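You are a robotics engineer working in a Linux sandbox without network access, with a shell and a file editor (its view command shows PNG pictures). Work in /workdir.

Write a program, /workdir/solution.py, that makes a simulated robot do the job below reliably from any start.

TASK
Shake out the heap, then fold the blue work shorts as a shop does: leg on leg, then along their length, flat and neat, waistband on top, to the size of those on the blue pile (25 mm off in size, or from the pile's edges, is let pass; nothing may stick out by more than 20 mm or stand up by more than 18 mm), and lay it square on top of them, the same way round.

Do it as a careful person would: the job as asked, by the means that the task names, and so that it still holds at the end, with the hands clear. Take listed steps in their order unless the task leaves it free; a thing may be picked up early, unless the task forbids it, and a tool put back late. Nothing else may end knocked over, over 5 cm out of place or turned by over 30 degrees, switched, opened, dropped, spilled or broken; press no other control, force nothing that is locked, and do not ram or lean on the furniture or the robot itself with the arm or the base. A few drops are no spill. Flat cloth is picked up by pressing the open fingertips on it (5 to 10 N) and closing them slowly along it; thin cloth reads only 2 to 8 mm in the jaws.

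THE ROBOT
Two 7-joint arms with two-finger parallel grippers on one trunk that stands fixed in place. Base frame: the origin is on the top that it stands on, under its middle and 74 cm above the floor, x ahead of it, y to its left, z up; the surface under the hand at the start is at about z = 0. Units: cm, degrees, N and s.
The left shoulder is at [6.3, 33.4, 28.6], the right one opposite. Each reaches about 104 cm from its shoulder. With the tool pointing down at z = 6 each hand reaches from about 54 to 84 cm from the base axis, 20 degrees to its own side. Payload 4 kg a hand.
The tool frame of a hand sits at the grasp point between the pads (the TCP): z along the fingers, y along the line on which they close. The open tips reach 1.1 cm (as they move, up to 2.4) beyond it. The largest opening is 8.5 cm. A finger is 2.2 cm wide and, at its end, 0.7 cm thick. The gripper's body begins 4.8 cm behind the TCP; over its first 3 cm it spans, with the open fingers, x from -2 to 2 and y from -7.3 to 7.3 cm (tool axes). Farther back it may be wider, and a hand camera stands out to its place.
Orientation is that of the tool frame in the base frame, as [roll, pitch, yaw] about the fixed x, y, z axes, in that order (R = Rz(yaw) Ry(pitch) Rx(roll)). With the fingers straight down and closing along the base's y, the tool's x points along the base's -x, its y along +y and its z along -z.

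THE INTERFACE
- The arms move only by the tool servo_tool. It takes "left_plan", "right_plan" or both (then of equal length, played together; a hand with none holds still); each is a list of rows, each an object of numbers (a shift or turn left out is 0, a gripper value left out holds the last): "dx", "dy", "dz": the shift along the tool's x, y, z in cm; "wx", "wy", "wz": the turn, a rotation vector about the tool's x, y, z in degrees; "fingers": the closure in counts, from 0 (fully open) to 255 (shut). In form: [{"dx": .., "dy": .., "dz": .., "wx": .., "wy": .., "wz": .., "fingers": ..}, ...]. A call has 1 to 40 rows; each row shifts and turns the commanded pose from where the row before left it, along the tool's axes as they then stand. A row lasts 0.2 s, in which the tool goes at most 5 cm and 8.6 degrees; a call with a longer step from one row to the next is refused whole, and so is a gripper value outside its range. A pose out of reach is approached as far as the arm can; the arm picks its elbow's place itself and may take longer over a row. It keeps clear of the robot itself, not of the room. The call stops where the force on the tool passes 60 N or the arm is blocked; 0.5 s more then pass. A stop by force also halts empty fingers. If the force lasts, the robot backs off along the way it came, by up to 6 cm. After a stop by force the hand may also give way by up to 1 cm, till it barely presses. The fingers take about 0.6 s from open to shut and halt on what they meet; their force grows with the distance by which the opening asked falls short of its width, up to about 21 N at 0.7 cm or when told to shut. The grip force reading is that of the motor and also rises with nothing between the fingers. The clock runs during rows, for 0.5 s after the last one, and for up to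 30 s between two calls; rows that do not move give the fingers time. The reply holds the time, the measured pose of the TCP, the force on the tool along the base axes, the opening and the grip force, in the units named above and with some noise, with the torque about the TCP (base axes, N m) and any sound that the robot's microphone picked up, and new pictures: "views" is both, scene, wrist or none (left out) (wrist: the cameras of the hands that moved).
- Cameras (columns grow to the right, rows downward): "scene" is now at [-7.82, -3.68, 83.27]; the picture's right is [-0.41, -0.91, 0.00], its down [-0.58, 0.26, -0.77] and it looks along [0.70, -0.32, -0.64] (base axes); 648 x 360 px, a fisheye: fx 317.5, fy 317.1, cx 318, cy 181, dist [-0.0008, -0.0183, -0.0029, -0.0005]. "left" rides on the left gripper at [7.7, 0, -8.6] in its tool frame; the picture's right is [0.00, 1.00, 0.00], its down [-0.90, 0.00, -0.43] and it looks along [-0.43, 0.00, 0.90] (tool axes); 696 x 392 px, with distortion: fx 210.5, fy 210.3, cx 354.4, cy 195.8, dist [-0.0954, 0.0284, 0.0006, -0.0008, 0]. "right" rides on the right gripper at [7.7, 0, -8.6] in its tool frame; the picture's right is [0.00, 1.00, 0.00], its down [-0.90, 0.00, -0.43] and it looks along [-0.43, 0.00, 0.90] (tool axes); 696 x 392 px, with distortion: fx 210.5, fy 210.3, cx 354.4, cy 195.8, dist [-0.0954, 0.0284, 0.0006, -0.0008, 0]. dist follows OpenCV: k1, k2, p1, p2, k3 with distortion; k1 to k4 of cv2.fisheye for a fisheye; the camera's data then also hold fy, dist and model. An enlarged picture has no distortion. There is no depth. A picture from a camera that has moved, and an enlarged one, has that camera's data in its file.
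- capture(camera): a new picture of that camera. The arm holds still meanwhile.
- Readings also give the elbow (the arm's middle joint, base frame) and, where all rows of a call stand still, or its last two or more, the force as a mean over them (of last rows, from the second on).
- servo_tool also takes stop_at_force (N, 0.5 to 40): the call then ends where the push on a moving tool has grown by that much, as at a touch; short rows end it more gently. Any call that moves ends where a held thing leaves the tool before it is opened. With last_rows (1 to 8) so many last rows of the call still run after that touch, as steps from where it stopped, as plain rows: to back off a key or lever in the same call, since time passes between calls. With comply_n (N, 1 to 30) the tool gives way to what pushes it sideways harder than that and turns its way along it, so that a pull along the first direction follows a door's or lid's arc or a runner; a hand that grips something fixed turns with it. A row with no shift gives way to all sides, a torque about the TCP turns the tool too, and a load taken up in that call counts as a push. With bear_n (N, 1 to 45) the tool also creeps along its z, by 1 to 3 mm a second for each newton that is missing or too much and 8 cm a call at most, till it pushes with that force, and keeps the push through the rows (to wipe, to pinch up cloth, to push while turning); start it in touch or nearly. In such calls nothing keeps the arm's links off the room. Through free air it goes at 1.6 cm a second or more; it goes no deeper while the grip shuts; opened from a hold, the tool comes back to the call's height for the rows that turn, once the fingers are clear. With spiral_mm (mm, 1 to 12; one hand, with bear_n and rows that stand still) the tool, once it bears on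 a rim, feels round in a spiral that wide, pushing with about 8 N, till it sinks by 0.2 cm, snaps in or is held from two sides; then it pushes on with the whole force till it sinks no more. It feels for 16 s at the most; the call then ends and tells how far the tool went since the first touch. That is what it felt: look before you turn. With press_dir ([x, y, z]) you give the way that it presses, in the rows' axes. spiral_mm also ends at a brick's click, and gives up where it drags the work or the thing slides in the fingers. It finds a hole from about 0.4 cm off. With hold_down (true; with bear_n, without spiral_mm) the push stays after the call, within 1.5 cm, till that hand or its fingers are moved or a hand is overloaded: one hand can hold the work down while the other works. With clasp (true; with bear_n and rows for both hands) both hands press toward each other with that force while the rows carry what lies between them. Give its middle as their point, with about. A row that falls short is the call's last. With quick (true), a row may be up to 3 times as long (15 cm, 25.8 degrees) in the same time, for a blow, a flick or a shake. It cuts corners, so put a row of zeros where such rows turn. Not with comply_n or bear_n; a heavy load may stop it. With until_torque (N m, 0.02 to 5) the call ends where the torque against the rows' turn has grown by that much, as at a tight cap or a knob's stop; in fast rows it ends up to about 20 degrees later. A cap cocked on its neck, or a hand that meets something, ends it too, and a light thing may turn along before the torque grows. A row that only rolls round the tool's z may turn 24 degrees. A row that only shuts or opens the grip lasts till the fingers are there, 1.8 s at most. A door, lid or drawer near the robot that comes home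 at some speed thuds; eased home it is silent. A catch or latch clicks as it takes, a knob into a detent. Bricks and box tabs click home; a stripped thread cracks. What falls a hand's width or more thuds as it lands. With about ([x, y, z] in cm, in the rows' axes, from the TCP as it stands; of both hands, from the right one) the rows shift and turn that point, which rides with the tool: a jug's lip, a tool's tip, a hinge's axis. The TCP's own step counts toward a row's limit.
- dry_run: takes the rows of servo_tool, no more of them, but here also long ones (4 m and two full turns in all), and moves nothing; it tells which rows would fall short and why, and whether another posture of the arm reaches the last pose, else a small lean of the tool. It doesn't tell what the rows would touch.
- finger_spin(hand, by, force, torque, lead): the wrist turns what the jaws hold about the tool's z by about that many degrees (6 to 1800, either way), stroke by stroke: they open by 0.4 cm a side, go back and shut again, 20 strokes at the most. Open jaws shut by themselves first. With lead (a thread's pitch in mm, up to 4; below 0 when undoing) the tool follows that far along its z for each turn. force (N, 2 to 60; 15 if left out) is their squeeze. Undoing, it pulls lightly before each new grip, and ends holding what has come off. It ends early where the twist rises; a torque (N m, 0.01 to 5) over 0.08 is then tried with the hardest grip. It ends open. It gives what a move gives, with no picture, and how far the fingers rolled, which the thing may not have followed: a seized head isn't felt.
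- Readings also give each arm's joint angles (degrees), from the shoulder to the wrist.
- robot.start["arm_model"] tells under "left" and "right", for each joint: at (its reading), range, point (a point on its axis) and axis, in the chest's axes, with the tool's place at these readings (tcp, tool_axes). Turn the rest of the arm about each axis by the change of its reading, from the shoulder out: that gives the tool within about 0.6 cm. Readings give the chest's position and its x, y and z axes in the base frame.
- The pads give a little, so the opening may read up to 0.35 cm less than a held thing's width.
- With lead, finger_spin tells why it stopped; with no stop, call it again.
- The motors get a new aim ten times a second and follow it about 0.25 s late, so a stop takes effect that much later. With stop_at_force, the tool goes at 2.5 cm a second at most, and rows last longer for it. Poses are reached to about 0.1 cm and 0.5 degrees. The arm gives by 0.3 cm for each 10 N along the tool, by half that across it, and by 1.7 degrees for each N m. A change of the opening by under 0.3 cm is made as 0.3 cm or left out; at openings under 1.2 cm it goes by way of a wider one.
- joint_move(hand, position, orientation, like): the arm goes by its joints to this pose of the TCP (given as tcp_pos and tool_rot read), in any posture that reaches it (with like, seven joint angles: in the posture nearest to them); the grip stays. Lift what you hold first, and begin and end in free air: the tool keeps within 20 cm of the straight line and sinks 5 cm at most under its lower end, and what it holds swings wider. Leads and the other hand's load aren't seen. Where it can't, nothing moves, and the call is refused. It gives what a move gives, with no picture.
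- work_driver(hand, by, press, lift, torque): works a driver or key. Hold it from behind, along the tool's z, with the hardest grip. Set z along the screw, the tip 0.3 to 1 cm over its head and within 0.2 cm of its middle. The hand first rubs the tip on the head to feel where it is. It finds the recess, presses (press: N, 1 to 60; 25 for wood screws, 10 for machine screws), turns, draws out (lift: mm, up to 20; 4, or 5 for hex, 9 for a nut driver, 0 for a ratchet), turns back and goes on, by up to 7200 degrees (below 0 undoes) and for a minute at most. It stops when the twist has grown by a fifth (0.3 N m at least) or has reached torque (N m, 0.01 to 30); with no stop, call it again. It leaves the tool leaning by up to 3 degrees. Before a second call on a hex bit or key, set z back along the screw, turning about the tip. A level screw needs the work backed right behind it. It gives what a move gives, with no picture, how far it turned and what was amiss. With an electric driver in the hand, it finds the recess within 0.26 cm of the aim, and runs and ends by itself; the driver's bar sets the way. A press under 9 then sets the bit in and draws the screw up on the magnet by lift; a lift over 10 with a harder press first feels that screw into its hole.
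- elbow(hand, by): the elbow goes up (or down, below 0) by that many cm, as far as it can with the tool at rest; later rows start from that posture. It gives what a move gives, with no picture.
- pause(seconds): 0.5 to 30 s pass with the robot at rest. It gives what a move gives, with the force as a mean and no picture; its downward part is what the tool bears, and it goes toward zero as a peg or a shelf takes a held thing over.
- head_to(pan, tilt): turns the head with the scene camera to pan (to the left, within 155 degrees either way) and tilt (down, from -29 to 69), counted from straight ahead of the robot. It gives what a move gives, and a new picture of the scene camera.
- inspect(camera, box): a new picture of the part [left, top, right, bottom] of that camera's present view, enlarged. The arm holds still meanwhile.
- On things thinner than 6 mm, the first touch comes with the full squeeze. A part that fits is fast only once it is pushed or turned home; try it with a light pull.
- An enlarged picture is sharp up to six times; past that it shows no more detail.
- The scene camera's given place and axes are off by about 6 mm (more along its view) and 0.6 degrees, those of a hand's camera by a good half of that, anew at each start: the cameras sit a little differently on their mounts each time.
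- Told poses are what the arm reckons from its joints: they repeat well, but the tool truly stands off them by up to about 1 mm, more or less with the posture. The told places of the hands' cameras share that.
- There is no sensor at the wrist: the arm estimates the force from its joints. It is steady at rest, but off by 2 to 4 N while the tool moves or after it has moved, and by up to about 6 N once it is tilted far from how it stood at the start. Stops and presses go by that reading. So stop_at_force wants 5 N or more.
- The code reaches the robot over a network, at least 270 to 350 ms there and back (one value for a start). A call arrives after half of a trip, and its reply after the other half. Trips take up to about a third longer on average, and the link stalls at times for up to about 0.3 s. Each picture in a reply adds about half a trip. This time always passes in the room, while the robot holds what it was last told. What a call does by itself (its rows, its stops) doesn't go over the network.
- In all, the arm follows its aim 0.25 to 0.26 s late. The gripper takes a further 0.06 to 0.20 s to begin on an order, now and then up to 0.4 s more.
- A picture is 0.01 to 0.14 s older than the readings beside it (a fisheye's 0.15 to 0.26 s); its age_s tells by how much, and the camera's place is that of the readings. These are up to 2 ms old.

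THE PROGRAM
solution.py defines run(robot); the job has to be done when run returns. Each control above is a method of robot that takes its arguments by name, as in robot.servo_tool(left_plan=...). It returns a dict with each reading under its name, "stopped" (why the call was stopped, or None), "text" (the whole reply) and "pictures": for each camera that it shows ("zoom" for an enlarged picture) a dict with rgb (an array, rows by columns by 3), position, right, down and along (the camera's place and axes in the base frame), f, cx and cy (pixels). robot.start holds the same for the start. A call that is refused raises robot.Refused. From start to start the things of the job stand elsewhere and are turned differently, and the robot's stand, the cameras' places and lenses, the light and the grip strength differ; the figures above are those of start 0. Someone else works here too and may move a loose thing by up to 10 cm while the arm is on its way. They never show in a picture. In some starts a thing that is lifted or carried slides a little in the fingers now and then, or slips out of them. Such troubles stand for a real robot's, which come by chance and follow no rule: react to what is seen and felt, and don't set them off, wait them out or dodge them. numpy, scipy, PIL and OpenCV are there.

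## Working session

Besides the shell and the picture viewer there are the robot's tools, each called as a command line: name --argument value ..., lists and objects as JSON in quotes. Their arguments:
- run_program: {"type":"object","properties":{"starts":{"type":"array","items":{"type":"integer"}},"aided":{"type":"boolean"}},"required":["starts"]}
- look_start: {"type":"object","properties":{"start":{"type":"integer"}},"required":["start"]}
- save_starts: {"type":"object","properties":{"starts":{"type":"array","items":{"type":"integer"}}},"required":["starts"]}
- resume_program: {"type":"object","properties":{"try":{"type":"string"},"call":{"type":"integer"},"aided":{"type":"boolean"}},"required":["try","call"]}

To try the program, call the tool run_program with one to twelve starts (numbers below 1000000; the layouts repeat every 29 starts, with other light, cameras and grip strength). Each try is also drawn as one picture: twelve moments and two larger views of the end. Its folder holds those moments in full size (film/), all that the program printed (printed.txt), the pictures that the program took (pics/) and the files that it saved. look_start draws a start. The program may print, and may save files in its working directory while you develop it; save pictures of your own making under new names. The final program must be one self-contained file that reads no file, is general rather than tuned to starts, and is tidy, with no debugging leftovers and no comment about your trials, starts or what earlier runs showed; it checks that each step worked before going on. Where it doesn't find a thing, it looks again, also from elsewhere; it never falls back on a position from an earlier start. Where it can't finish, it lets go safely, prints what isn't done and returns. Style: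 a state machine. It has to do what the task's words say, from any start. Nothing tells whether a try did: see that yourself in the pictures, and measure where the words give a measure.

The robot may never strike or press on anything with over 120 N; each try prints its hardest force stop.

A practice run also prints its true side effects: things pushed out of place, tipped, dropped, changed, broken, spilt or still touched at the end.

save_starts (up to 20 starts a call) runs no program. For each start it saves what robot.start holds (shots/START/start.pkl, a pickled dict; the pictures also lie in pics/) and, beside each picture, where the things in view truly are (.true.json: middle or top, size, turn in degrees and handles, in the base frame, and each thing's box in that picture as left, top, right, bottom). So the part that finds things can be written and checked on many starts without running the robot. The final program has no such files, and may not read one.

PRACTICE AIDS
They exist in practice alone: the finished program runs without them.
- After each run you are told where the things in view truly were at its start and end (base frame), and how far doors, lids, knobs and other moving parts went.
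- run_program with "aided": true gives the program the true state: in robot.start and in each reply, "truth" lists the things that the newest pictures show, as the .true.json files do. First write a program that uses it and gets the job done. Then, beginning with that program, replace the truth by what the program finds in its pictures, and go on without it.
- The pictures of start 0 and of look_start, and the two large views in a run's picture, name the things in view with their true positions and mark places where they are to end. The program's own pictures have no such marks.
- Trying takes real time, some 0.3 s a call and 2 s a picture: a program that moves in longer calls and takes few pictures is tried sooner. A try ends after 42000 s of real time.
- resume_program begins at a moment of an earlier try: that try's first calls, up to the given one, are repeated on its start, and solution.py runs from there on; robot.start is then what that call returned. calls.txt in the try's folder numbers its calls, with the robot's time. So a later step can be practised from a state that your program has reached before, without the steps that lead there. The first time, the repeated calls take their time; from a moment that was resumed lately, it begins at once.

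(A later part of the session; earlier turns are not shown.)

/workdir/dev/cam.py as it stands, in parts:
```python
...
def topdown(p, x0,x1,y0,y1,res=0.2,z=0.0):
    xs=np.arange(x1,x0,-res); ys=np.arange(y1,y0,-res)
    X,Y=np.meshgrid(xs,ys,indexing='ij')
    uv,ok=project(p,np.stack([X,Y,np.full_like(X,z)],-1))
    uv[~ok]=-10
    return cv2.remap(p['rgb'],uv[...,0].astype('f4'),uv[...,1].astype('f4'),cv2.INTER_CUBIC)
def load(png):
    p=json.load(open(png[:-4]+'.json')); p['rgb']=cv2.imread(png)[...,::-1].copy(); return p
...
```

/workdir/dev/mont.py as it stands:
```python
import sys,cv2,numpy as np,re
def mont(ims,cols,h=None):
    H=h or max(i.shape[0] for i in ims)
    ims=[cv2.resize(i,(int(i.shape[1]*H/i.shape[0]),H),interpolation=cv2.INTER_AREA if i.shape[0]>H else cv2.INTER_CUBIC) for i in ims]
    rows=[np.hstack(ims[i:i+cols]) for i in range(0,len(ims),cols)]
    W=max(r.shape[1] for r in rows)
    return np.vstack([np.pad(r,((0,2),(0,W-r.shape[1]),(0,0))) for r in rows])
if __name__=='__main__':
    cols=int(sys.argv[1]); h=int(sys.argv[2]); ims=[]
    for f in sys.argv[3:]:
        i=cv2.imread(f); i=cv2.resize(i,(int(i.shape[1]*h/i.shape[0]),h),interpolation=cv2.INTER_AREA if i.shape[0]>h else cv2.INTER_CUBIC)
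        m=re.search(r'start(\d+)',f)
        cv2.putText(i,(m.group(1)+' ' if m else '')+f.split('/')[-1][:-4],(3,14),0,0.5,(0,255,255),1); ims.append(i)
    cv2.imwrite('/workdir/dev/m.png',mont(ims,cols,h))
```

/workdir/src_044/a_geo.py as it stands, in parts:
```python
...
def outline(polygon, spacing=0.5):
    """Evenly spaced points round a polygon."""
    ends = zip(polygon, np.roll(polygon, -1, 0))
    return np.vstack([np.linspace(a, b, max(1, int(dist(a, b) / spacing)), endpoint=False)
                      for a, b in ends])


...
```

View /workdir/dev/m.png

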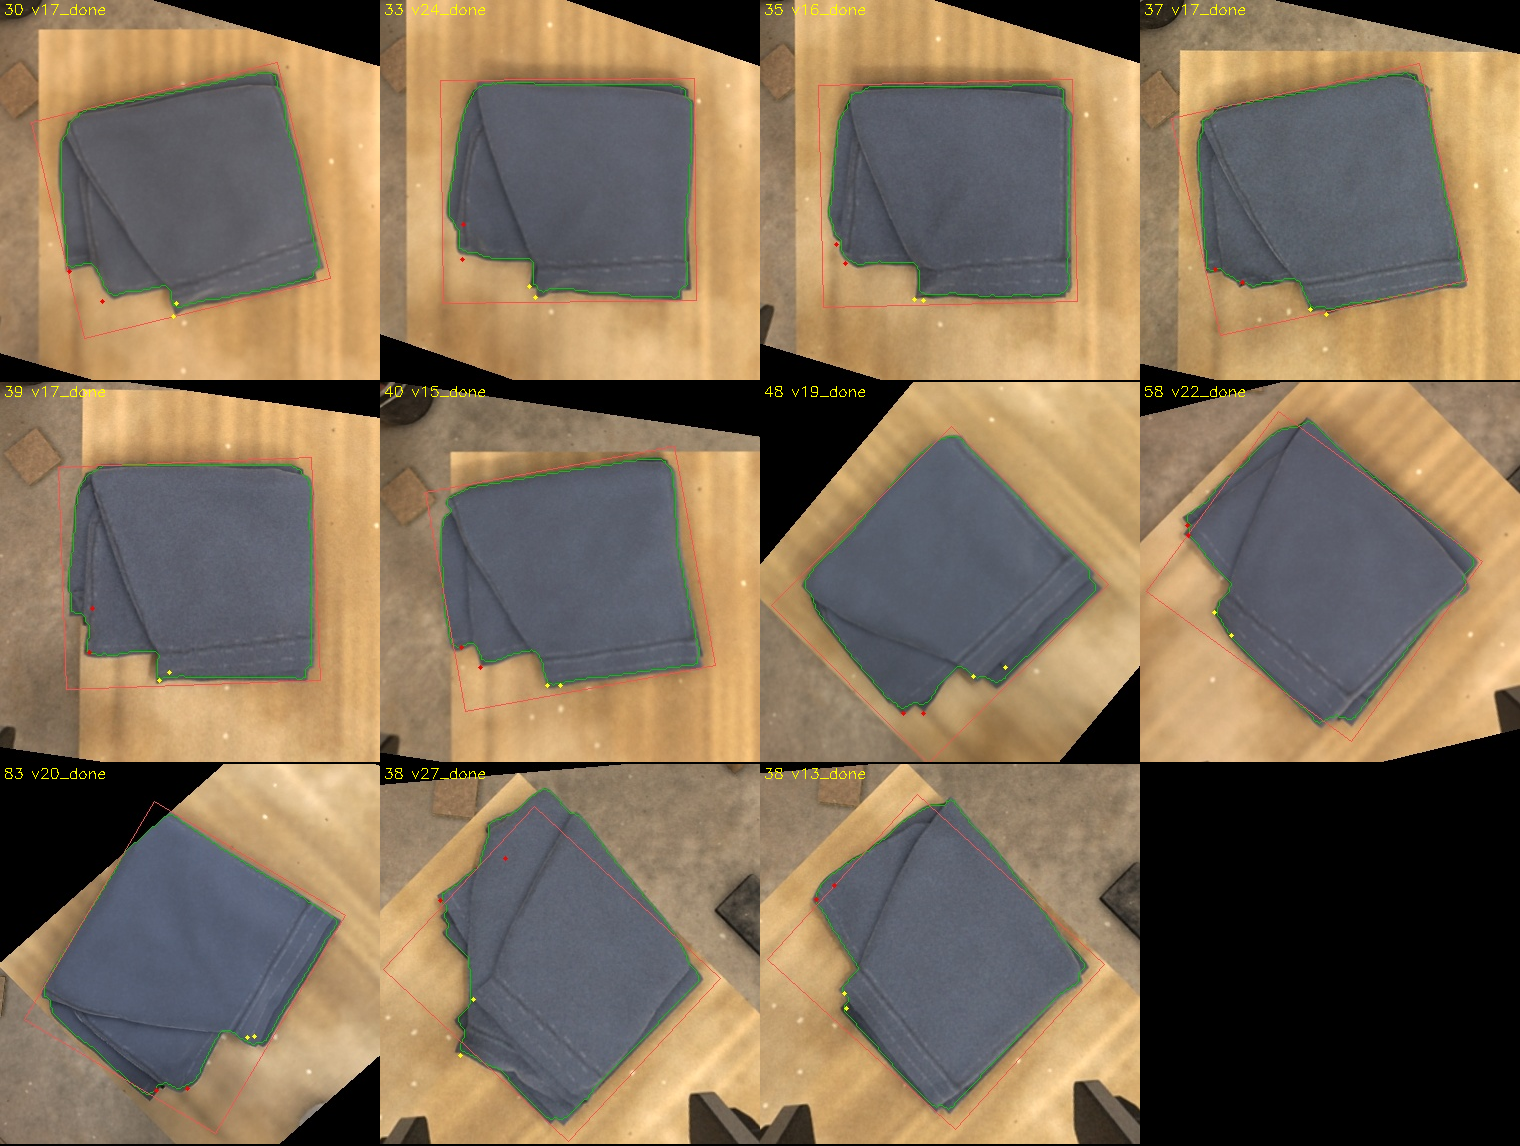

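```bash
cd /workdir; for s in 38 58; do echo "=== $s"; grep -nE "^pile|^plan|^calib" runs/044_start$s/log.txt; awk '/== take_cross_fold/{f=1} f' runs/044_start$s/log.txt | grep -vE "^   T|^FINAL" | cut -c1-250 | head -24; done
```

```text
=== 38
3:calib 4 [-0.36  0.46  0.66 -0.17  0.06  0.13]
4:pile 0.079 [ 72.1 -22.9] 44.3
5:pile 0.108 [ 71.8 -23.5] 43.3
6:plan right ([30.0, -6.0], 90.0, 1.5) ([32.0, 2.0], -70.0, 1.0) ([72.0, -14.0], 15.0, 0.0) ([24.0, -15.0], 25.0, 2.2) ([26.0, -21.0], 15.0, 2.5)
59:pile 0.148 [ 73.9 -27.2] 47.7
143:pile 0.149 [ 73.9 -27.4] 47.1
== take_cross_fold
fold [26.5  0.4] [45.7 27.8] 0.08
pinch t 223.1 cpu 2758 | l [46.5,6.2,0.6,96.6,0.3,0.0] F[2,-2,9] w1.15 J[70,61,64,100,-62,63,-80] | r [48.3,-12.4,0.5,96.6,0.3,0.3] F[0,0,9] w0.79 J[14,45,-18,101,21,37,52]
lifted t 224.9 cpu 2802 | l [46.3,6.2,3.0,96.6,0.2,0.0] F[2,-2,-4] w0.79 J[71,58,66,100,-59,64,-82] | r [48.1,-12.5,3.0,96.6,-0.1,0.3] F[0,2,-1] w0.76 J[13,42,-20,100,20,41,54]
== lay_on_pile
elbow left t 224.9 cpu 2802 | l [46.3,6.2,3.0,96.6,0.2,0.0] F[2,-2,-4] w0.79 J[71,58,66,100,-59,64,-82] | r [48.1,-12.5,3.0,96.6,-0.1,0.3] F[0,2,-1] w0.76 J[13,42,-20,100,20,41,54]
  -> t 227.7 cpu 2862 | l [46.3,6.2,3.1,96.5,0.1,0.0] F[2,-3,0] w0.79 J[45,42,18,98,-18,42,-115] | r [48.1,-12.5,3.0,96.6,-0.1,0.3] F[0,2,-1] w0.76 J[13,42,-20,100,20,41,54]
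carried t 230.6 cpu 2925 | l [62.8,-3.0,36.9,44.4,13.9,-8.7] F[-1,-1,-1] w0.76 J[31,41,-5,33,4,90,-78] | r [49.0,-16.0,37.0,44.0,0.3,-0.1] F[1,0,1] w0.76 J[18,21,-6,65,3,94,21]
fhang t 232.9 cpu 2968 | l [62.9,-3.1,37.0,44.3,14.3,-8.9] F[-1,-3,-1] w0.76 J[31,41,-4,34,3,89,-78] | r [49.0,-16.0,37.0,44.3,0.4,-0.1] F[0,0,-1] w0.76 J[17,21,-7,65,3,94,21]
show placed t 245.3 cpu 3122 | l [40.3,56.0,26.1,-0.3,-0.0,-0.0] F[2,0,1] w3.56 J[-81,45,-91,90,45,90,-10] | r [40.0,-56.0,26.2,0.1,-0.1,-0.4] F[0,0,2] w3.53 J[-29,15,6,93,-1,72,36]
== pat_flat
elbow left t 245.3 cpu 3122 | l [40.3,56.0,26.1,-0.3,-0.0,-0.0] F[2,0,1] w3.56 J[-81,45,-91,90,45,90,-10] | r [40.0,-56.0,26.2,0.1,-0.1,-0.4] F[0,0,2] w3.53 J[-29,15,6,93,-1,72,36]
  -> t 249.1 cpu 3125 | l [40.3,55.9,26.1,-0.3,-0.0,-0.1] F[0,-1,1] w3.56 J[-62,20,-39,91,13,73,22] | r [40.0,-56.0,26.2,0.1,-0.1,-0.4] F[0,0,2] w3.53 J[-29,15,6,93,-1,72,36]
show placed t 300.4 cpu 3693 | l [40.3,56.0,26.0,-0.2,-0.0,-0.1] F[1,-1,-1] w3.56 J[-62,20,-38,91,13,73,22] | r [40.2,-55.9,25.9,0.2,-0.2,0.1] F[-1,0,3] w2.48 J[-30,16,6,93,-2,72,36]
== pat_flat
show placed t 352.6 cpu 4264 | l [40.3,55.9,26.0,-0.2,-0.0,-0.1] F[0,0,1] w3.56 J[-62,20,-38,91,12,73,22] | r [40.2,-56.1,25.9,0.1,-0.1,0.3] F[-2,0,2] w2.48 J[-34,16,1,92,0,72,35]
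== pat_flat
== check_done
NOTE done [-14.8 -16.4] [17.1 13.6] seam [0.106 3.9   5.18 ]
show done t 360.1 cpu 4271 | l [40.3,55.9,26.1,-0.3,-0.1,-0.1] F[1,0,-1] w3.56 J[-62,20,-38,91,12,73,22] | r [40.0,-56.1,26.0,0.1,0.2,0.0] F[0,-1,2] w8.51 J[-34,15,1,93,0,72,35]
show final t 360.1 cpu 4272 | l [40.3,55.9,26.1,-0.3,-0.1,-0.1] F[1,0,-1] w3.56 J[-62,20,-38,91,12,73,22] | r [40.0,-56.1,26.0,0.1,0.2,0.0] F[0,-1,2] w8.51 J[-34,15,1,93,0,72,35]
== take_back
pinch t 370.0 cpu 4376 | l [40.2,56.0,26.1,-0.2,-0.0,-0.1] F[2,0,-1] w3.56 J[-62,20,-38,91,12,73,22] | r [65.6,-21.1,3.9,47.6,0.0,-0.0] F[-2,-2,8] w0.32 J[6,54,-11,67,10,59,30]
== shake_out
=== 58
3:calib 4 [0.37 0.12 1.1  0.12 0.39 0.21]
4:pile 0.086 [ 68.1 -14.5] 55.4
5:pile 0.112 [ 67.9 -15. ] 55.2
6:plan right ([29.0, -21.0], 70.0, 1.7) ([29.0, 6.0], -70.0, 1.0) ([71.0, -26.0], 10.0, 0.0) ([28.0, -18.0], 45.0, 3.3) ([28.0, -18.0], 25.0, 3.3)
141:pile 0.141 [ 68.1 -17.7] 53.8
== take_cross_fold
fold [27.  0.] [43.1 28.5] 0.08
pinch t 484.9 cpu 6651 | l [41.7,11.5,0.5,-70.8,0.1,-0.4] F[0,-2,10] w0.8 J[27,39,-5,112,6,29,35] | r [48.3,-5.8,0.7,-70.7,0.3,0.6] F[0,2,10] w0.84 J[58,52,44,96,-45,50,-66]
lifted t 486.0 cpu 6673 | l [41.4,11.7,3.0,-70.7,-0.3,-0.1] F[-1,-2,-2] w0.77 J[27,36,-6,112,6,33,35] | r [48.1,-6.1,3.0,-70.8,-0.1,0.3] F[1,1,1] w0.73 J[59,50,45,96,-43,53,-68]
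== lay_on_pile
carried t 489.2 cpu 6721 | l [54.6,5.2,37.1,-132.0,0.1,0.3] F[0,-1,-2] w0.77 J[24,39,-18,36,12,106,97] | r [42.2,-9.1,37.0,-131.9,-0.1,-0.1] F[1,0,0] w0.66 J[77,28,76,72,-27,100,-139]
fhang t 491.4 cpu 6750 | l [54.6,5.3,37.0,-131.8,0.2,0.2] F[0,-2,-3] w0.77 J[24,39,-18,36,12,106,97] | r [42.2,-9.2,37.0,-131.9,0.0,-0.0] F[1,0,-1] w0.66 J[77,28,77,73,-27,99,-139]
show placed t 500.9 cpu 6858 | l [39.8,55.9,26.1,0.1,0.1,-0.1] F[0,-3,0] w3.46 J[-39,15,-6,93,2,72,33] | r [39.8,-55.8,26.1,-0.1,0.1,-0.1] F[2,0,0] w3.53 J[-69,22,-49,92,17,74,17]
== pat_flat
elbow right t 500.9 cpu 6858 | l [39.8,55.9,26.1,0.1,0.1,-0.1] F[0,-3,0] w3.46 J[-39,15,-6,93,2,72,33] | r [39.8,-55.8,26.1,-0.1,0.1,-0.1] F[2,0,0] w3.53 J[-69,22,-49,92,17,74,17]
  -> t 503.4 cpu 6860 | l [39.9,55.9,26.1,0.1,-0.1,-0.1] F[0,-2,0] w3.46 J[-39,16,-6,93,2,72,32] | r [39.9,-55.8,26.1,-0.2,0.1,-0.1] F[1,0,0] w3.53 J[-63,19,-39,92,13,73,21]
show placed t 555.5 cpu 7438 | l [39.9,55.9,26.0,0.0,-0.1,-0.2] F[-2,1,0] w3.46 J[-39,16,-6,93,2,72,33] | r [39.9,-56.2,26.1,-0.0,0.1,-0.0] F[-2,1,-1] w2.52 J[-62,19,-37,92,12,73,22]
== pat_flat
show placed t 605.6 cpu 7877 | l [39.9,55.9,26.0,0.1,-0.1,-0.1] F[1,-1,-1] w3.46 J[-39,16,-6,93,2,72,33] | r [40.0,-55.9,26.0,0.0,0.2,0.1] F[-1,0,1] w2.52 J[-64,20,-41,92,14,73,21]
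== pat_flat
== check_done
NOTE done [-16.1 -15.3] [17.4 14.6] seam [0.072 4.22  4.38 ]
show done t 614.9 cpu 7886 | l [39.9,56.0,26.0,0.1,-0.1,-0.1] F[0,0,-1] w3.46 J[-39,16,-6,93,2,72,33] | r [40.1,-56.0,26.0,0.1,-0.0,0.2] F[1,0,0] w8.47 J[-64,20,-42,92,14,73,20]
show final t 614.9 cpu 7888 | l [39.9,56.0,26.0,0.1,-0.1,-0.1] F[0,0,-1] w3.46 J[-39,16,-6,93,2,72,33] | r [40.1,-56.0,26.0,0.1,-0.0,0.2] F[1,0,0] w8.47 J[-64,20,-42,92,14,73,20]
```

```bash
cd /workdir; for s in 48 83; do echo "=== $s"; grep -nE "^pile|^plan|^calib" runs/044_start$s/log.txt; awk '/== take_cross_fold/{f=1} f' runs/044_start$s/log.txt | grep -vE "^   T|^FINAL" | cut -c1-250 | head -24; done; ls runs/044_start58; head -c 1500 runs/044_start58/calls.txt
```

```text
=== 48
3:calib 4 [ 0.02  0.51  0.66 -0.12 -0.13 -0.37]
4:pile 0.367 [28.1 58.2] 81.4
5:pile 0.045 [28.9 59.2] 133.7
6:pile 0.046 [31.6 57.6] 43.5
7:pile 0.053 [29.3 60.4] 134.6
10:plan right ([29.0, -8.0], 70.0, 1.0) ([29.0, 26.0], -80.0, 3.0) ([76.0, 26.0], 5.0, 4.5) ([28.0, 3.0], 45.0, 8.4) ([42.0, -9.0], 45.0, 0.0)
110:pile 0.071 [29.2 59. ] 132.8
111:pile 0.051 [29.2 60.4] 134.8
== take_cross_fold
fold [25.7 -0.1] [44.9 28.5] 0.074
pinch t 404.3 cpu 4903 | l [48.1,22.2,0.4,130.1,0.3,0.1] F[0,-1,8] w0.81 J[48,51,54,110,-56,49,-94] | r [60.1,7.8,0.6,129.9,0.7,0.2] F[0,2,8] w0.83 J[30,68,-21,46,22,69,83]
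lifted t 405.6 cpu 4926 | l [47.9,22.2,3.1,130.1,0.1,0.1] F[-1,-1,-2] w0.73 J[50,48,56,110,-52,52,-97] | r [59.9,7.6,2.5,129.8,0.2,-0.2] F[0,4,-3] w0.75 J[30,66,-22,45,21,72,84]
== lay_on_pile
elbow left t 405.6 cpu 4926 | l [47.9,22.2,3.1,130.1,0.1,0.1] F[-1,-1,-2] w0.73 J[50,48,56,110,-52,52,-97] | r [59.9,7.6,2.5,129.8,0.2,-0.2] F[0,4,-3] w0.75 J[30,66,-22,45,21,72,84]
  -> t 407.9 cpu 4965 | l [47.9,22.2,3.1,130.1,0.1,0.1] F[0,-1,-2] w0.73 J[29,38,22,109,-22,37,-124] | r [59.9,7.6,2.6,129.8,0.2,-0.2] F[0,4,-3] w0.75 J[30,66,-22,45,21,71,84]
carried t 411.1 cpu 5018 | l [4.9,50.1,37.0,131.2,1.4,-20.4] F[2,-1,0] w0.73 J[15,-38,59,99,16,113,-92] | r [17.3,35.7,37.2,130.7,3.2,19.5] F[-2,0,-2] w0.75 J[74,44,-24,32,19,87,44]
fhang t 413.3 cpu 5053 | l [5.1,50.1,37.1,131.2,1.2,-19.7] F[1,-3,-1] w0.73 J[15,-37,59,99,16,113,-92] | r [17.5,35.6,37.2,130.7,3.2,19.7] F[-3,3,-3] w0.75 J[74,43,-24,32,19,87,44]
show placed t 431.3 cpu 5180 | l [40.0,56.0,26.0,0.1,0.2,0.1] F[0,0,1] w3.56 J[-35,15,-1,93,0,72,34] | r [40.0,-55.9,26.0,0.1,0.3,-0.2] F[-1,1,-2] w3.56 J[-60,18,-34,92,11,72,23]
== pat_flat
STOP stopped in row 5 (left hand): the held thing left the tool; the commanded pose is now the measured one
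SHORT 16.5 time: 474.1 | left_tcp_pos: [27.08, 59.3, 10.92] | left_tool_rot: [180.0, -0.6, 134.8] | left_ft_force: [-1.9, -0.3, 0.2] | left_wrist_torque: [-0.16, -0.09, 0.27] | left_width: 2.44 | left_grip_force: 0.0 | left_joint angles: [-19.4, 25.5
show placed t 485.6 cpu 5807 | l [40.1,56.0,26.0,-0.2,-0.4,-0.1] F[0,-1,0] w2.44 J[-66,22,-45,91,16,74,19] | r [40.0,-55.9,26.0,0.1,0.3,-0.2] F[0,-1,-1] w3.56 J[-60,18,-34,92,11,72,24]
== pat_flat
elbow left t 485.6 cpu 5807 | l [40.1,56.0,26.0,-0.2,-0.4,-0.1] F[0,-1,0] w2.44 J[-66,22,-45,91,16,74,19] | r [40.0,-55.9,26.0,0.1,0.3,-0.2] F[0,-1,-1] w3.56 J[-60,18,-34,92,11,72,24]
  -> t 488.1 cpu 5809 | l [40.2,56.0,26.0,-0.2,-0.3,0.0] F[-2,-1,-1] w2.44 J[-59,19,-34,91,11,73,23] | r [40.0,-55.9,26.0,0.1,0.3,-0.2] F[0,-1,-1] w3.56 J[-60,18,-34,92,11,72,24]
STOP stopped in row 5 (left hand): the held thing left the tool; the commanded pose is now the measured one
SHORT 19.8 time: 521.1 | left_tcp_pos: [20.3, 63.94, 11.38] | left_tool_rot: [179.9, -0.2, 135.0] | left_ft_force: [-1.5, 1.0, -0.5] | left_wrist_torque: [-0.33, 0.14, 0.14] | left_width: 2.44 | left_grip_force: 0.0 | left_joint angles: [-52.9, 21.8,
show placed t 539.0 cpu 6369 | l [40.1,56.0,26.0,-0.2,-0.2,0.4] F[-2,-1,0] w2.44 J[-47,17,-18,92,6,72,29] | r [40.0,-55.9,25.9,0.1,0.3,-0.2] F[-1,-1,0] w3.56 J[-59,18,-34,92,11,72,24]
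== pat_flat
== check_done
NOTE done [-15.7 -14.3] [13.8 13.3] seam [0.087 5.82  5.5  ]
show done t 546.2 cpu 6377 | l [40.0,56.0,26.0,-0.0,0.2,-0.1] F[-2,1,-2] w8.53 J[-48,16,-18,92,5,72,29] | r [40.0,-55.9,25.9,0.1,0.3,-0.2] F[-1,-1,0] w3.56 J[-59,18,-34,92,11,72,24]
=== 83
3:calib 4 [0.3  0.25 2.14 0.62 0.45 0.46]
4:pile 0.051 [31.7 52.4] 59.2
5:pile 0.052 [31.8 52. ] 59.2
6:pile 0.054 [29.6 53.7] 149.2
9:plan right ([29.0, -8.0], 70.0, 1.0) ([29.0, 21.0], -80.0, 2.6) ([74.0, 15.0], -25.0, 4.7) ([28.0, -3.0], 45.0, 4.0) ([42.0, -16.0], 45.0, 0.1)
105:pile 0.056 [31.8 52.1] 59.0
106:pile 0.054 [29.6 53.7] 149.2
== take_cross_fold
fold [26.6 -0.1] [46.8 28.6] 0.065
pinch t 380.4 cpu 4738 | l [45.5,17.6,0.4,-50.7,0.3,-0.3] F[1,0,11] w1.08 J[14,40,-10,111,12,30,18] | r [57.7,3.2,0.5,-50.6,0.2,0.5] F[1,3,10] w0.8 J[39,59,10,63,-10,58,-79]
lifted t 381.6 cpu 4761 | l [45.2,17.6,2.9,-50.6,-0.2,-0.3] F[-1,1,-2] w1.04 J[13,37,-11,110,11,34,19] | r [57.4,2.9,2.7,-50.7,-0.3,0.1] F[0,1,-1] w0.76 J[39,57,10,62,-10,62,-80]
== take_cross_fold
fold [26.6 -0.1] [46.8 28.6] 0.065
pinch t 401.9 cpu 4985 | l [46.2,16.9,0.6,-50.6,0.6,-0.3] F[-1,2,12] w1.04 J[15,40,-10,109,13,31,17] | r [57.1,3.9,0.5,-50.5,0.6,0.4] F[3,2,10] w0.88 J[40,59,10,63,-10,58,-80]
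lifted t 403.1 cpu 5010 | l [46.1,16.9,2.9,-50.7,0.5,-0.1] F[0,0,-2] w0.76 J[14,38,-11,109,12,34,18] | r [56.8,3.7,2.7,-50.5,0.0,0.0] F[-1,2,0] w0.8 J[40,57,10,63,-10,61,-80]
== lay_on_pile
carried t 406.2 cpu 5061 | l [12.2,40.9,37.3,-34.3,-8.8,-12.0] F[3,-1,-2] w0.76 J[-14,-21,23,107,3,107,70] | r [26.3,31.4,37.0,-34.7,5.1,16.0] F[0,2,-1] w0.68 J[75,41,8,33,-6,89,-105]
fhang t 408.4 cpu 5097 | l [12.3,41.0,37.3,-34.6,-9.3,-11.8] F[0,-3,-2] w0.76 J[-14,-21,23,107,4,107,69] | r [26.5,31.4,37.1,-34.8,5.1,16.1] F[-2,1,-1] w0.68 J[74,41,7,33,-6,89,-105]
show placed t 419.4 cpu 5227 | l [40.0,56.0,26.0,-0.1,0.1,0.1] F[-2,2,-1] w3.48 J[0,18,46,94,-14,73,49] | r [40.1,-55.8,25.9,-0.1,-0.1,0.2] F[0,1,1] w3.48 J[-59,19,-34,92,11,73,23]
== pat_flat
elbow left t 419.4 cpu 5227 | l [40.0,56.0,26.0,-0.1,0.1,0.1] F[-2,2,-1] w3.48 J[0,18,46,94,-14,73,49] | r [40.1,-55.8,25.9,-0.1,-0.1,0.2] F[0,1,1] w3.48 J[-59,19,-34,92,11,73,23]
  -> t 421.8 cpu 5229 | l [40.0,56.1,26.0,-0.1,0.1,0.1] F[-2,1,0] w3.48 J[-10,16,33,94,-9,72,44] | r [40.1,-55.8,25.9,-0.1,0.0,0.2] F[0,1,1] w3.48 J[-59,19,-34,92,11,73,23]
show placed t 473.0 cpu 5771 | l [40.0,56.0,26.1,-0.0,0.1,-0.3] F[-1,1,0] w2.48 J[-11,16,31,94,-9,73,44] | r [40.1,-55.8,25.9,-0.1,0.0,0.2] F[2,2,0] w3.48 J[-59,19,-33,92,10,73,24]
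== pat_flat
show placed t 522.1 cpu 6265 | l [40.0,55.9,26.1,-0.3,0.1,0.2] F[-1,1,0] w2.48 J[-13,16,28,94,-8,72,42] | r [40.0,-55.9,25.9,-0.1,0.0,0.2] F[0,2,0] w3.48 J[-59,19,-33,92,10,73,24]
== pat_flat
== check_done
NOTE done [-15.6 -14.1] [16.2 13.5] seam [0.126 4.54  4.22 ]
show done t 528.0 cpu 6271 | l [40.0,56.0,26.0,-0.2,-0.1,-0.2] F[-2,1,0] w8.52 J[-14,16,27,93,-8,73,42] | r [40.0,-55.9,25.9,-0.1,0.0,0.2] F[0,1,0] w3.48 J[-59,19,-33,92,10,73,24]
show final t 528.0 cpu 6273 | l [40.0,56.0,26.0,-0.2,-0.1,-0.2] F[-2,1,0] w8.52 J[-14,16,27,93,-8,73,42] | r [40.0,-55.9,25.9,-0.1,0.0,0.2] F[0,1,0] w3.48 J[-59,19,-33,92,10,73,24]
calls.txt
film
film.png
log.txt
pics
printed.txt
solution.py
v01_tail.jpg
v02_tail.jpg
v03_pair.jpg
v04_pair.jpg
v05_pair.jpg
v06_tail.jpg
v07_pair.jpg
v08_pair.jpg
v09_pair.jpg
v10_tail.jpg
v11_pair.jpg
v12_pair.jpg
v13_whang.jpg
v14_open.jpg
v15_gap.jpg
v16_hhang.jpg
v17_halved.jpg
v18_fhang.jpg
v19_placed.jpg
v20_placed.jpg
v21_placed.jpg
v22_done.jpg
v23_final.jpg
1 6.1 s joint_move
2 15.7 s joint_move
3 17.9 s head_to
4 20.6 s servo_tool
5 21.1 s inspect
6 21.6 s inspect
7 24.0 s servo_tool
8 24.4 s inspect
9 25.0 s inspect
10 28.6 s servo_tool
11 30.5 s capture
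12 31.4 s inspect
13 43.7 s capture
14 47.0 s servo_tool
15 55.9 s servo_tool
16 59.9 s servo_tool
17 65.3 s servo_tool
18 65.7 s capture
19 71.0 s servo_tool
20 71.4 s inspect
21 76.9 s servo_tool
22 85.8 s servo_tool
23 87.6 s servo_tool
24 90.3 s servo_tool
25 94.0 s servo_tool
26 98.2 s servo_tool
27 98.5 s capture
28 103.4 s servo_tool
29 103.8 s inspect
30 108.3 s servo_tool
31 113.0 s servo_tool
32 118.5 s servo_tool
33 123.1 s servo_tool
34 124.8 s servo_tool
35 128.7 s servo_tool
36 129.9 s servo_tool
37 133.0 s servo_tool
38 137.0 s servo_tool
39 139.4 s elbow
40 139.8 s inspect
41 142.9 s elbow
42 144.7 s servo_tool
43 147.8 s servo_tool
44 158.3 s servo_tool
45 163.1 s servo_tool
46 167.7 s servo_tool
47 169.4 s servo_tool
48 174.7 s servo_tool
49 175.9 s servo_tool
50 179.0 s servo_tool
51 183.3 s servo_tool
52 183.7 s inspect
53 189.8 s servo_tool
54 193.7 s servo_tool
55 195.9 s servo_tool
56 197.1 s servo_tool
57 198.2 s servo_tool
58 201.3 s servo_tool
59 204.9 s servo_tool
60 205.4 s inspect
61 207.7 s servo_tool
62 211.8 s servo_tool
63 216.0 s servo_tool
64 216.4 s capture
65 221.8 s servo_tool
66 222.1 s inspect
67 223.8 s servo_tool
68 231.0 s joint_move
69 235.3 s servo_tool
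70 240.6 s servo_tool
71 246.1 s servo_tool
72 250.7 s servo_tool
73 252.5 s ser
```

```bash
cd /workdir; python3 dev/mont.py 5 300 $(ls runs/044_start38/v0[1-9]*.jpg | head -10) $(ls runs/044_start58/v0[1-9]*.jpg runs/044_start58/v1[0-7]*.jpg | grep -v hang)
```

```text
(no output)
```

View /workdir/dev/m.png

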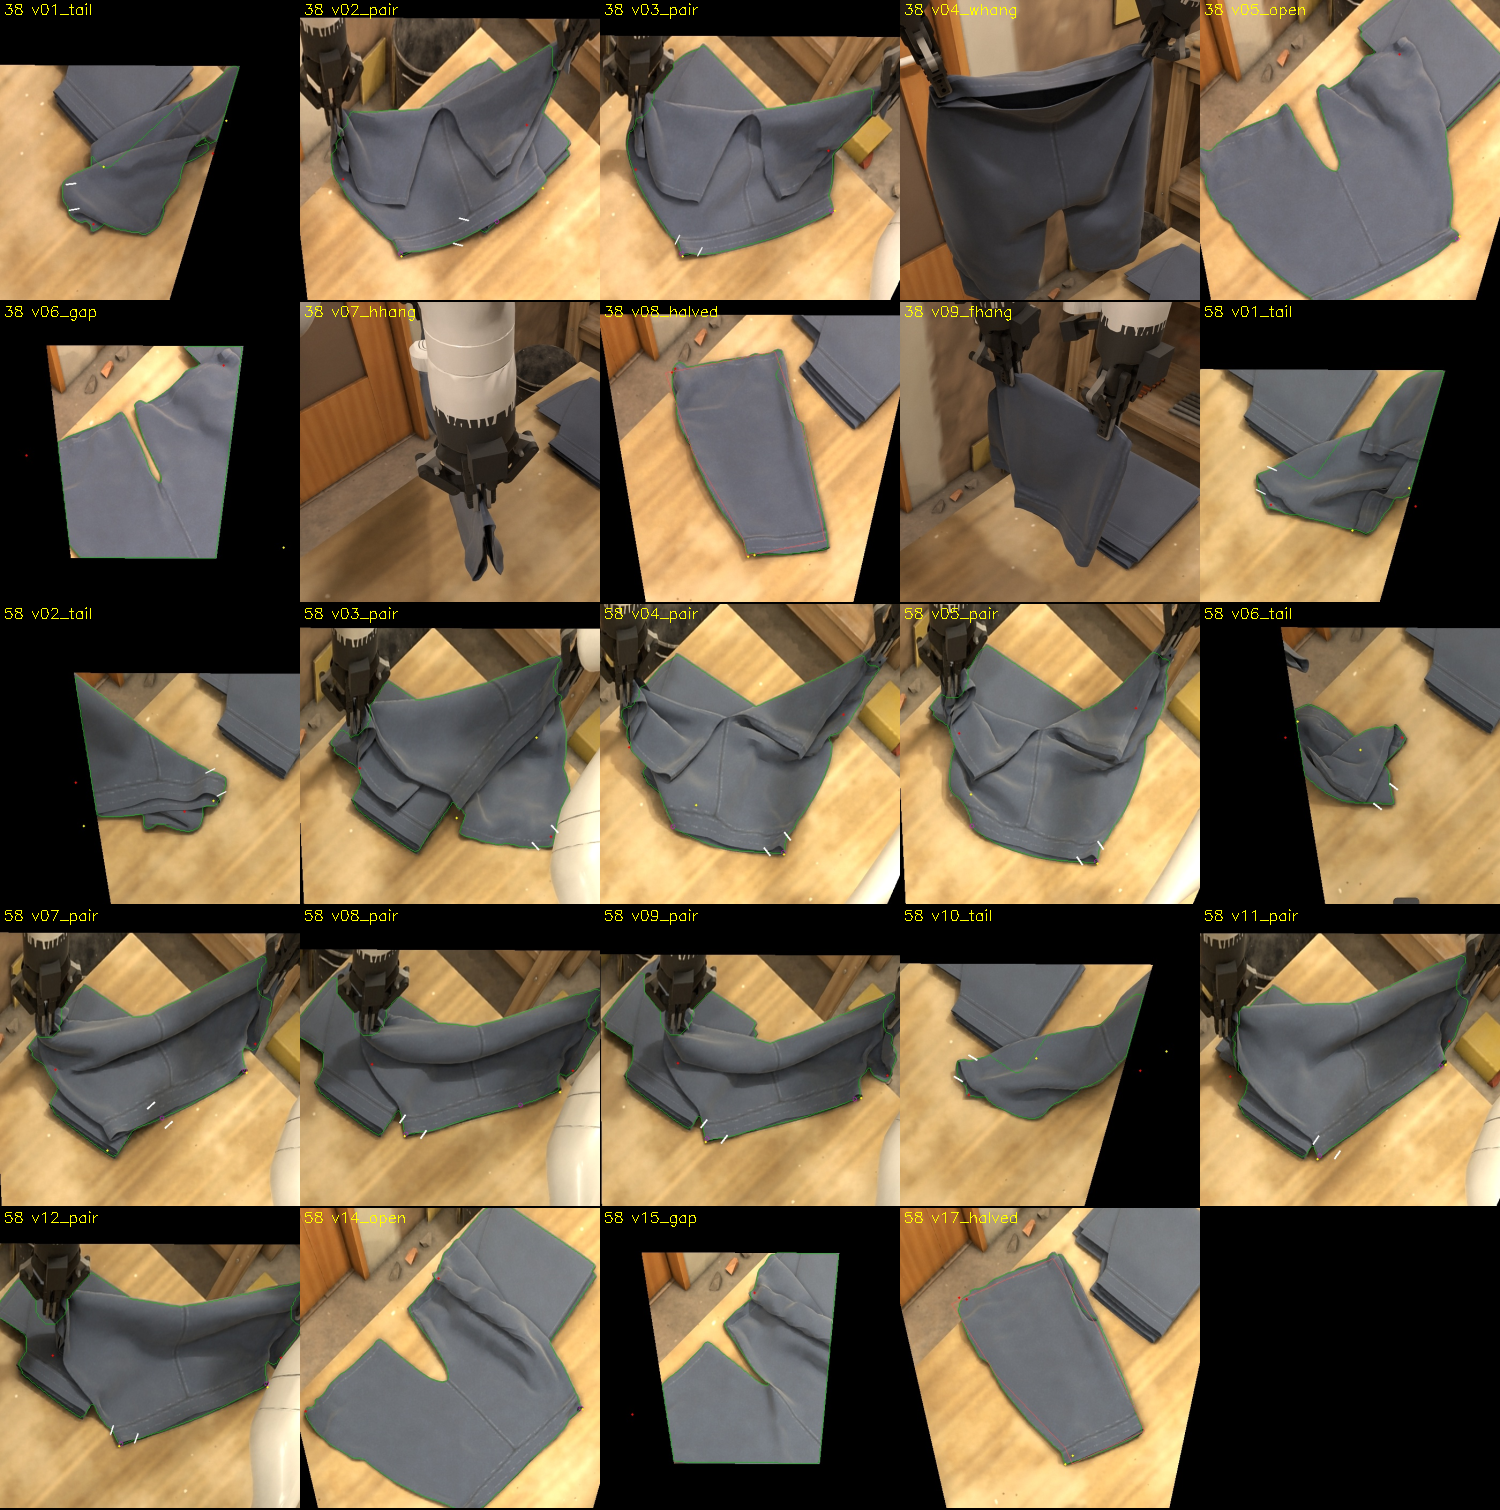

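```bash
cd /workdir; ls runs/044_start38/pics | head -70 | tr '\n' ' '; cat dev/cam.py | head -40
```

```text
000_left.json 000_left.png 000_right.json 000_right.png 000_scene.json 000_scene.png 005_scene.json 005_scene.png 007_zoom.json 007_zoom.png 008_zoom.json 008_zoom.png 011_zoom.json 011_zoom.png 012_zoom.json 012_zoom.png 014_scene.json 014_scene.png 015_zoom.json 015_zoom.png 016_scene.json 016_scene.png 023_scene.json 023_scene.png 026_zoom.json 026_zoom.png 041_zoom.json 041_zoom.png 052_zoom.json 052_zoom.png 060_zoom.json 060_zoom.png 065_zoom.json 065_zoom.png 071_zoom.json 071_zoom.png 078_zoom.json 078_zoom.png 083_zoom.json 083_zoom.png 084_zoom.json 084_zoom.png 093_zoom.json 093_zoom.png 098_zoom.json 098_zoom.png 110_zoom.json 110_zoom.png 121_zoom.json 121_zoom.png 123_right.json 123_right.png 124_zoom.json 124_zoom.png 126_zoom.json 126_zoom.png 132_scene.json 132_scene.png 134_zoom.json 134_zoom.png 145_zoom.json 145_zoom.png 158_zoom.json 158_zoom.png 165_zoom.json 165_zoom.png 169_zoom.json 169_zoom.png 174_zoom.json 174_zoom.png import numpy as np, cv2, json
def project(p, P):
    P=np.asarray(P,float); d=P-np.asarray(p['position'])
    x=d@np.asarray(p['right']); y=d@np.asarray(p['down']); z=d@np.asarray(p['along'])
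    k=p.get('dist'); f=p['f']; fy=p.get('fy',f)
    if k is not None and p.get('model')=='fisheye':
        r=np.hypot(x,y)+1e-9; t=np.arctan2(r,z); t2=t*t
        td=t*(1+k[0]*t2+k[1]*t2**2+k[2]*t2**3+k[3]*t2**4)
        u=x/r*td; v=y/r*td; ok=t<1.15
    else:
        ok=z>0.5; z=np.where(ok,z,1); u=x/z; v=y/z
        if k is not None:
            r2=u*u+v*v; ok&=r2<5
            g=1+k[0]*r2+k[1]*r2**2+k[4]*r2**3
            u,v=u*g+2*k[2]*u*v+k[3]*(r2+2*u*u), v*g+k[2]*(r2+2*v*v)+2*k[3]*u*v
    return np.stack([u*f+p['cx'], v*fy+p['cy']],-1), ok
def topdown(p, x0,x1,y0,y1,res=0.2,z=0.0):
    xs=np.arange(x1,x0,-res); ys=np.arange(y1,y0,-res)
    X,Y=np.meshgrid(xs,ys,indexing='ij')
    uv,ok=project(p,np.stack([X,Y,np.full_like(X,z)],-1))
    uv[~ok]=-10
    return cv2.remap(p['rgb'],uv[...,0].astype('f4'),uv[...,1].astype('f4'),cv2.INTER_CUBIC)
def load(png):
    p=json.load(open(png[:-4]+'.json')); p['rgb']=cv2.imread(png)[...,::-1].copy(); return p
def ray(p,uv):
    uv=np.asarray(uv,float).reshape(-1,1,2); K=np.array([[p['f'],0,p['cx']],[0,p.get('fy',p['f']),p['cy']],[0,0,1]])
    k=p.get('dist')
    if k is None: n=(uv[:,0]-[p['cx'],p['cy']])/p['f']
    elif p['model']=='fisheye': n=cv2.fisheye.undistortPoints(uv,K,np.array(k))[:,0]
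    else: n=cv2.undistortPointsIter(uv,K,np.array(k),None,None,(3,30,1e-6))[:,0]
    d=n[:,:1]*np.array(p['right'])+n[:,1:]*np.array(p['down'])+np.array(p['along'])
    return d/np.linalg.norm(d,axis=1)[:,None]
def tri(obs):
    A=np.zeros((3,3));b=np.zeros(3)
    for p,uv in obs:
        d=ray(p,uv)[0]; M=np.eye(3)-np.outer(d,d); A+=M; b+=M@np.array(p['position'])
    return np.linalg.solve(A,b)
def onz(p,uv,z):
    d=ray(p,uv); o=np.array(p['position']); return o+d*((z-o[2])/d[:,2])[:,None]
```

```bash
cd /workdir; cat > dev/pilefilm.py <<'E'
"""pilefilm.py folder x y angle: the pile in every scene picture, with its first outline."""
import sys,glob,os; sys.path.insert(0,'/workdir/dev'); import cam,numpy as np,cv2
F=np.array([(-15.5,-12.4),(11.2,-12.7),(13.4,6.5),(5.7,6.7),(3.7,9.7),(3.7,13.8),(-15.1,14.0)])
ims=[]
a=sys.argv[1:]
while a:
  d,x,y,an,last=a[0],*map(float,a[1:5]); a=a[5:]
  c,s=np.cos(np.radians(an)),np.sin(np.radians(an)); P=np.array([x,y])+F@np.array([[c,s],[-s,c]])
  for f in sorted(glob.glob(d+'/pics/*_*.png')):
    n=int(os.path.basename(f)[:3])
    if n<13 or n>last or not ('zoom' in f or 'scene' in f): continue
    p=cam.load(f); im=cam.topdown(p,x-28,x+28,y-28,y+28,0.22,3.2)
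    if (im.sum(-1)>0).mean()<0.35: continue
    im=np.clip(im*(125/np.median(im[im.sum(-1)>0])),0,255).astype('u1')
    cv2.polylines(im,[np.round(np.c_[(y+28-P[:,1]),(x+28-P[:,0])]/0.22).astype('i4')],True,(255,0,0),1)
    cv2.putText(im,d[-2:]+' '+os.path.basename(f)[:-4],(3,14),0,0.45,(255,255,0),1); ims.append(im)
while len(ims)%6: ims.append(ims[0]*0)
cv2.imwrite('/workdir/dev/m.png',np.vstack([np.hstack(ims[i:i+6]) for i in range(0,len(ims),6)])[...,::-1])
E
python3 dev/pilefilm.py runs/044_start38 72.6 -23.1 44 100 runs/044_start58 67.9 -14.3 57 190
```

```text
(no output)
```

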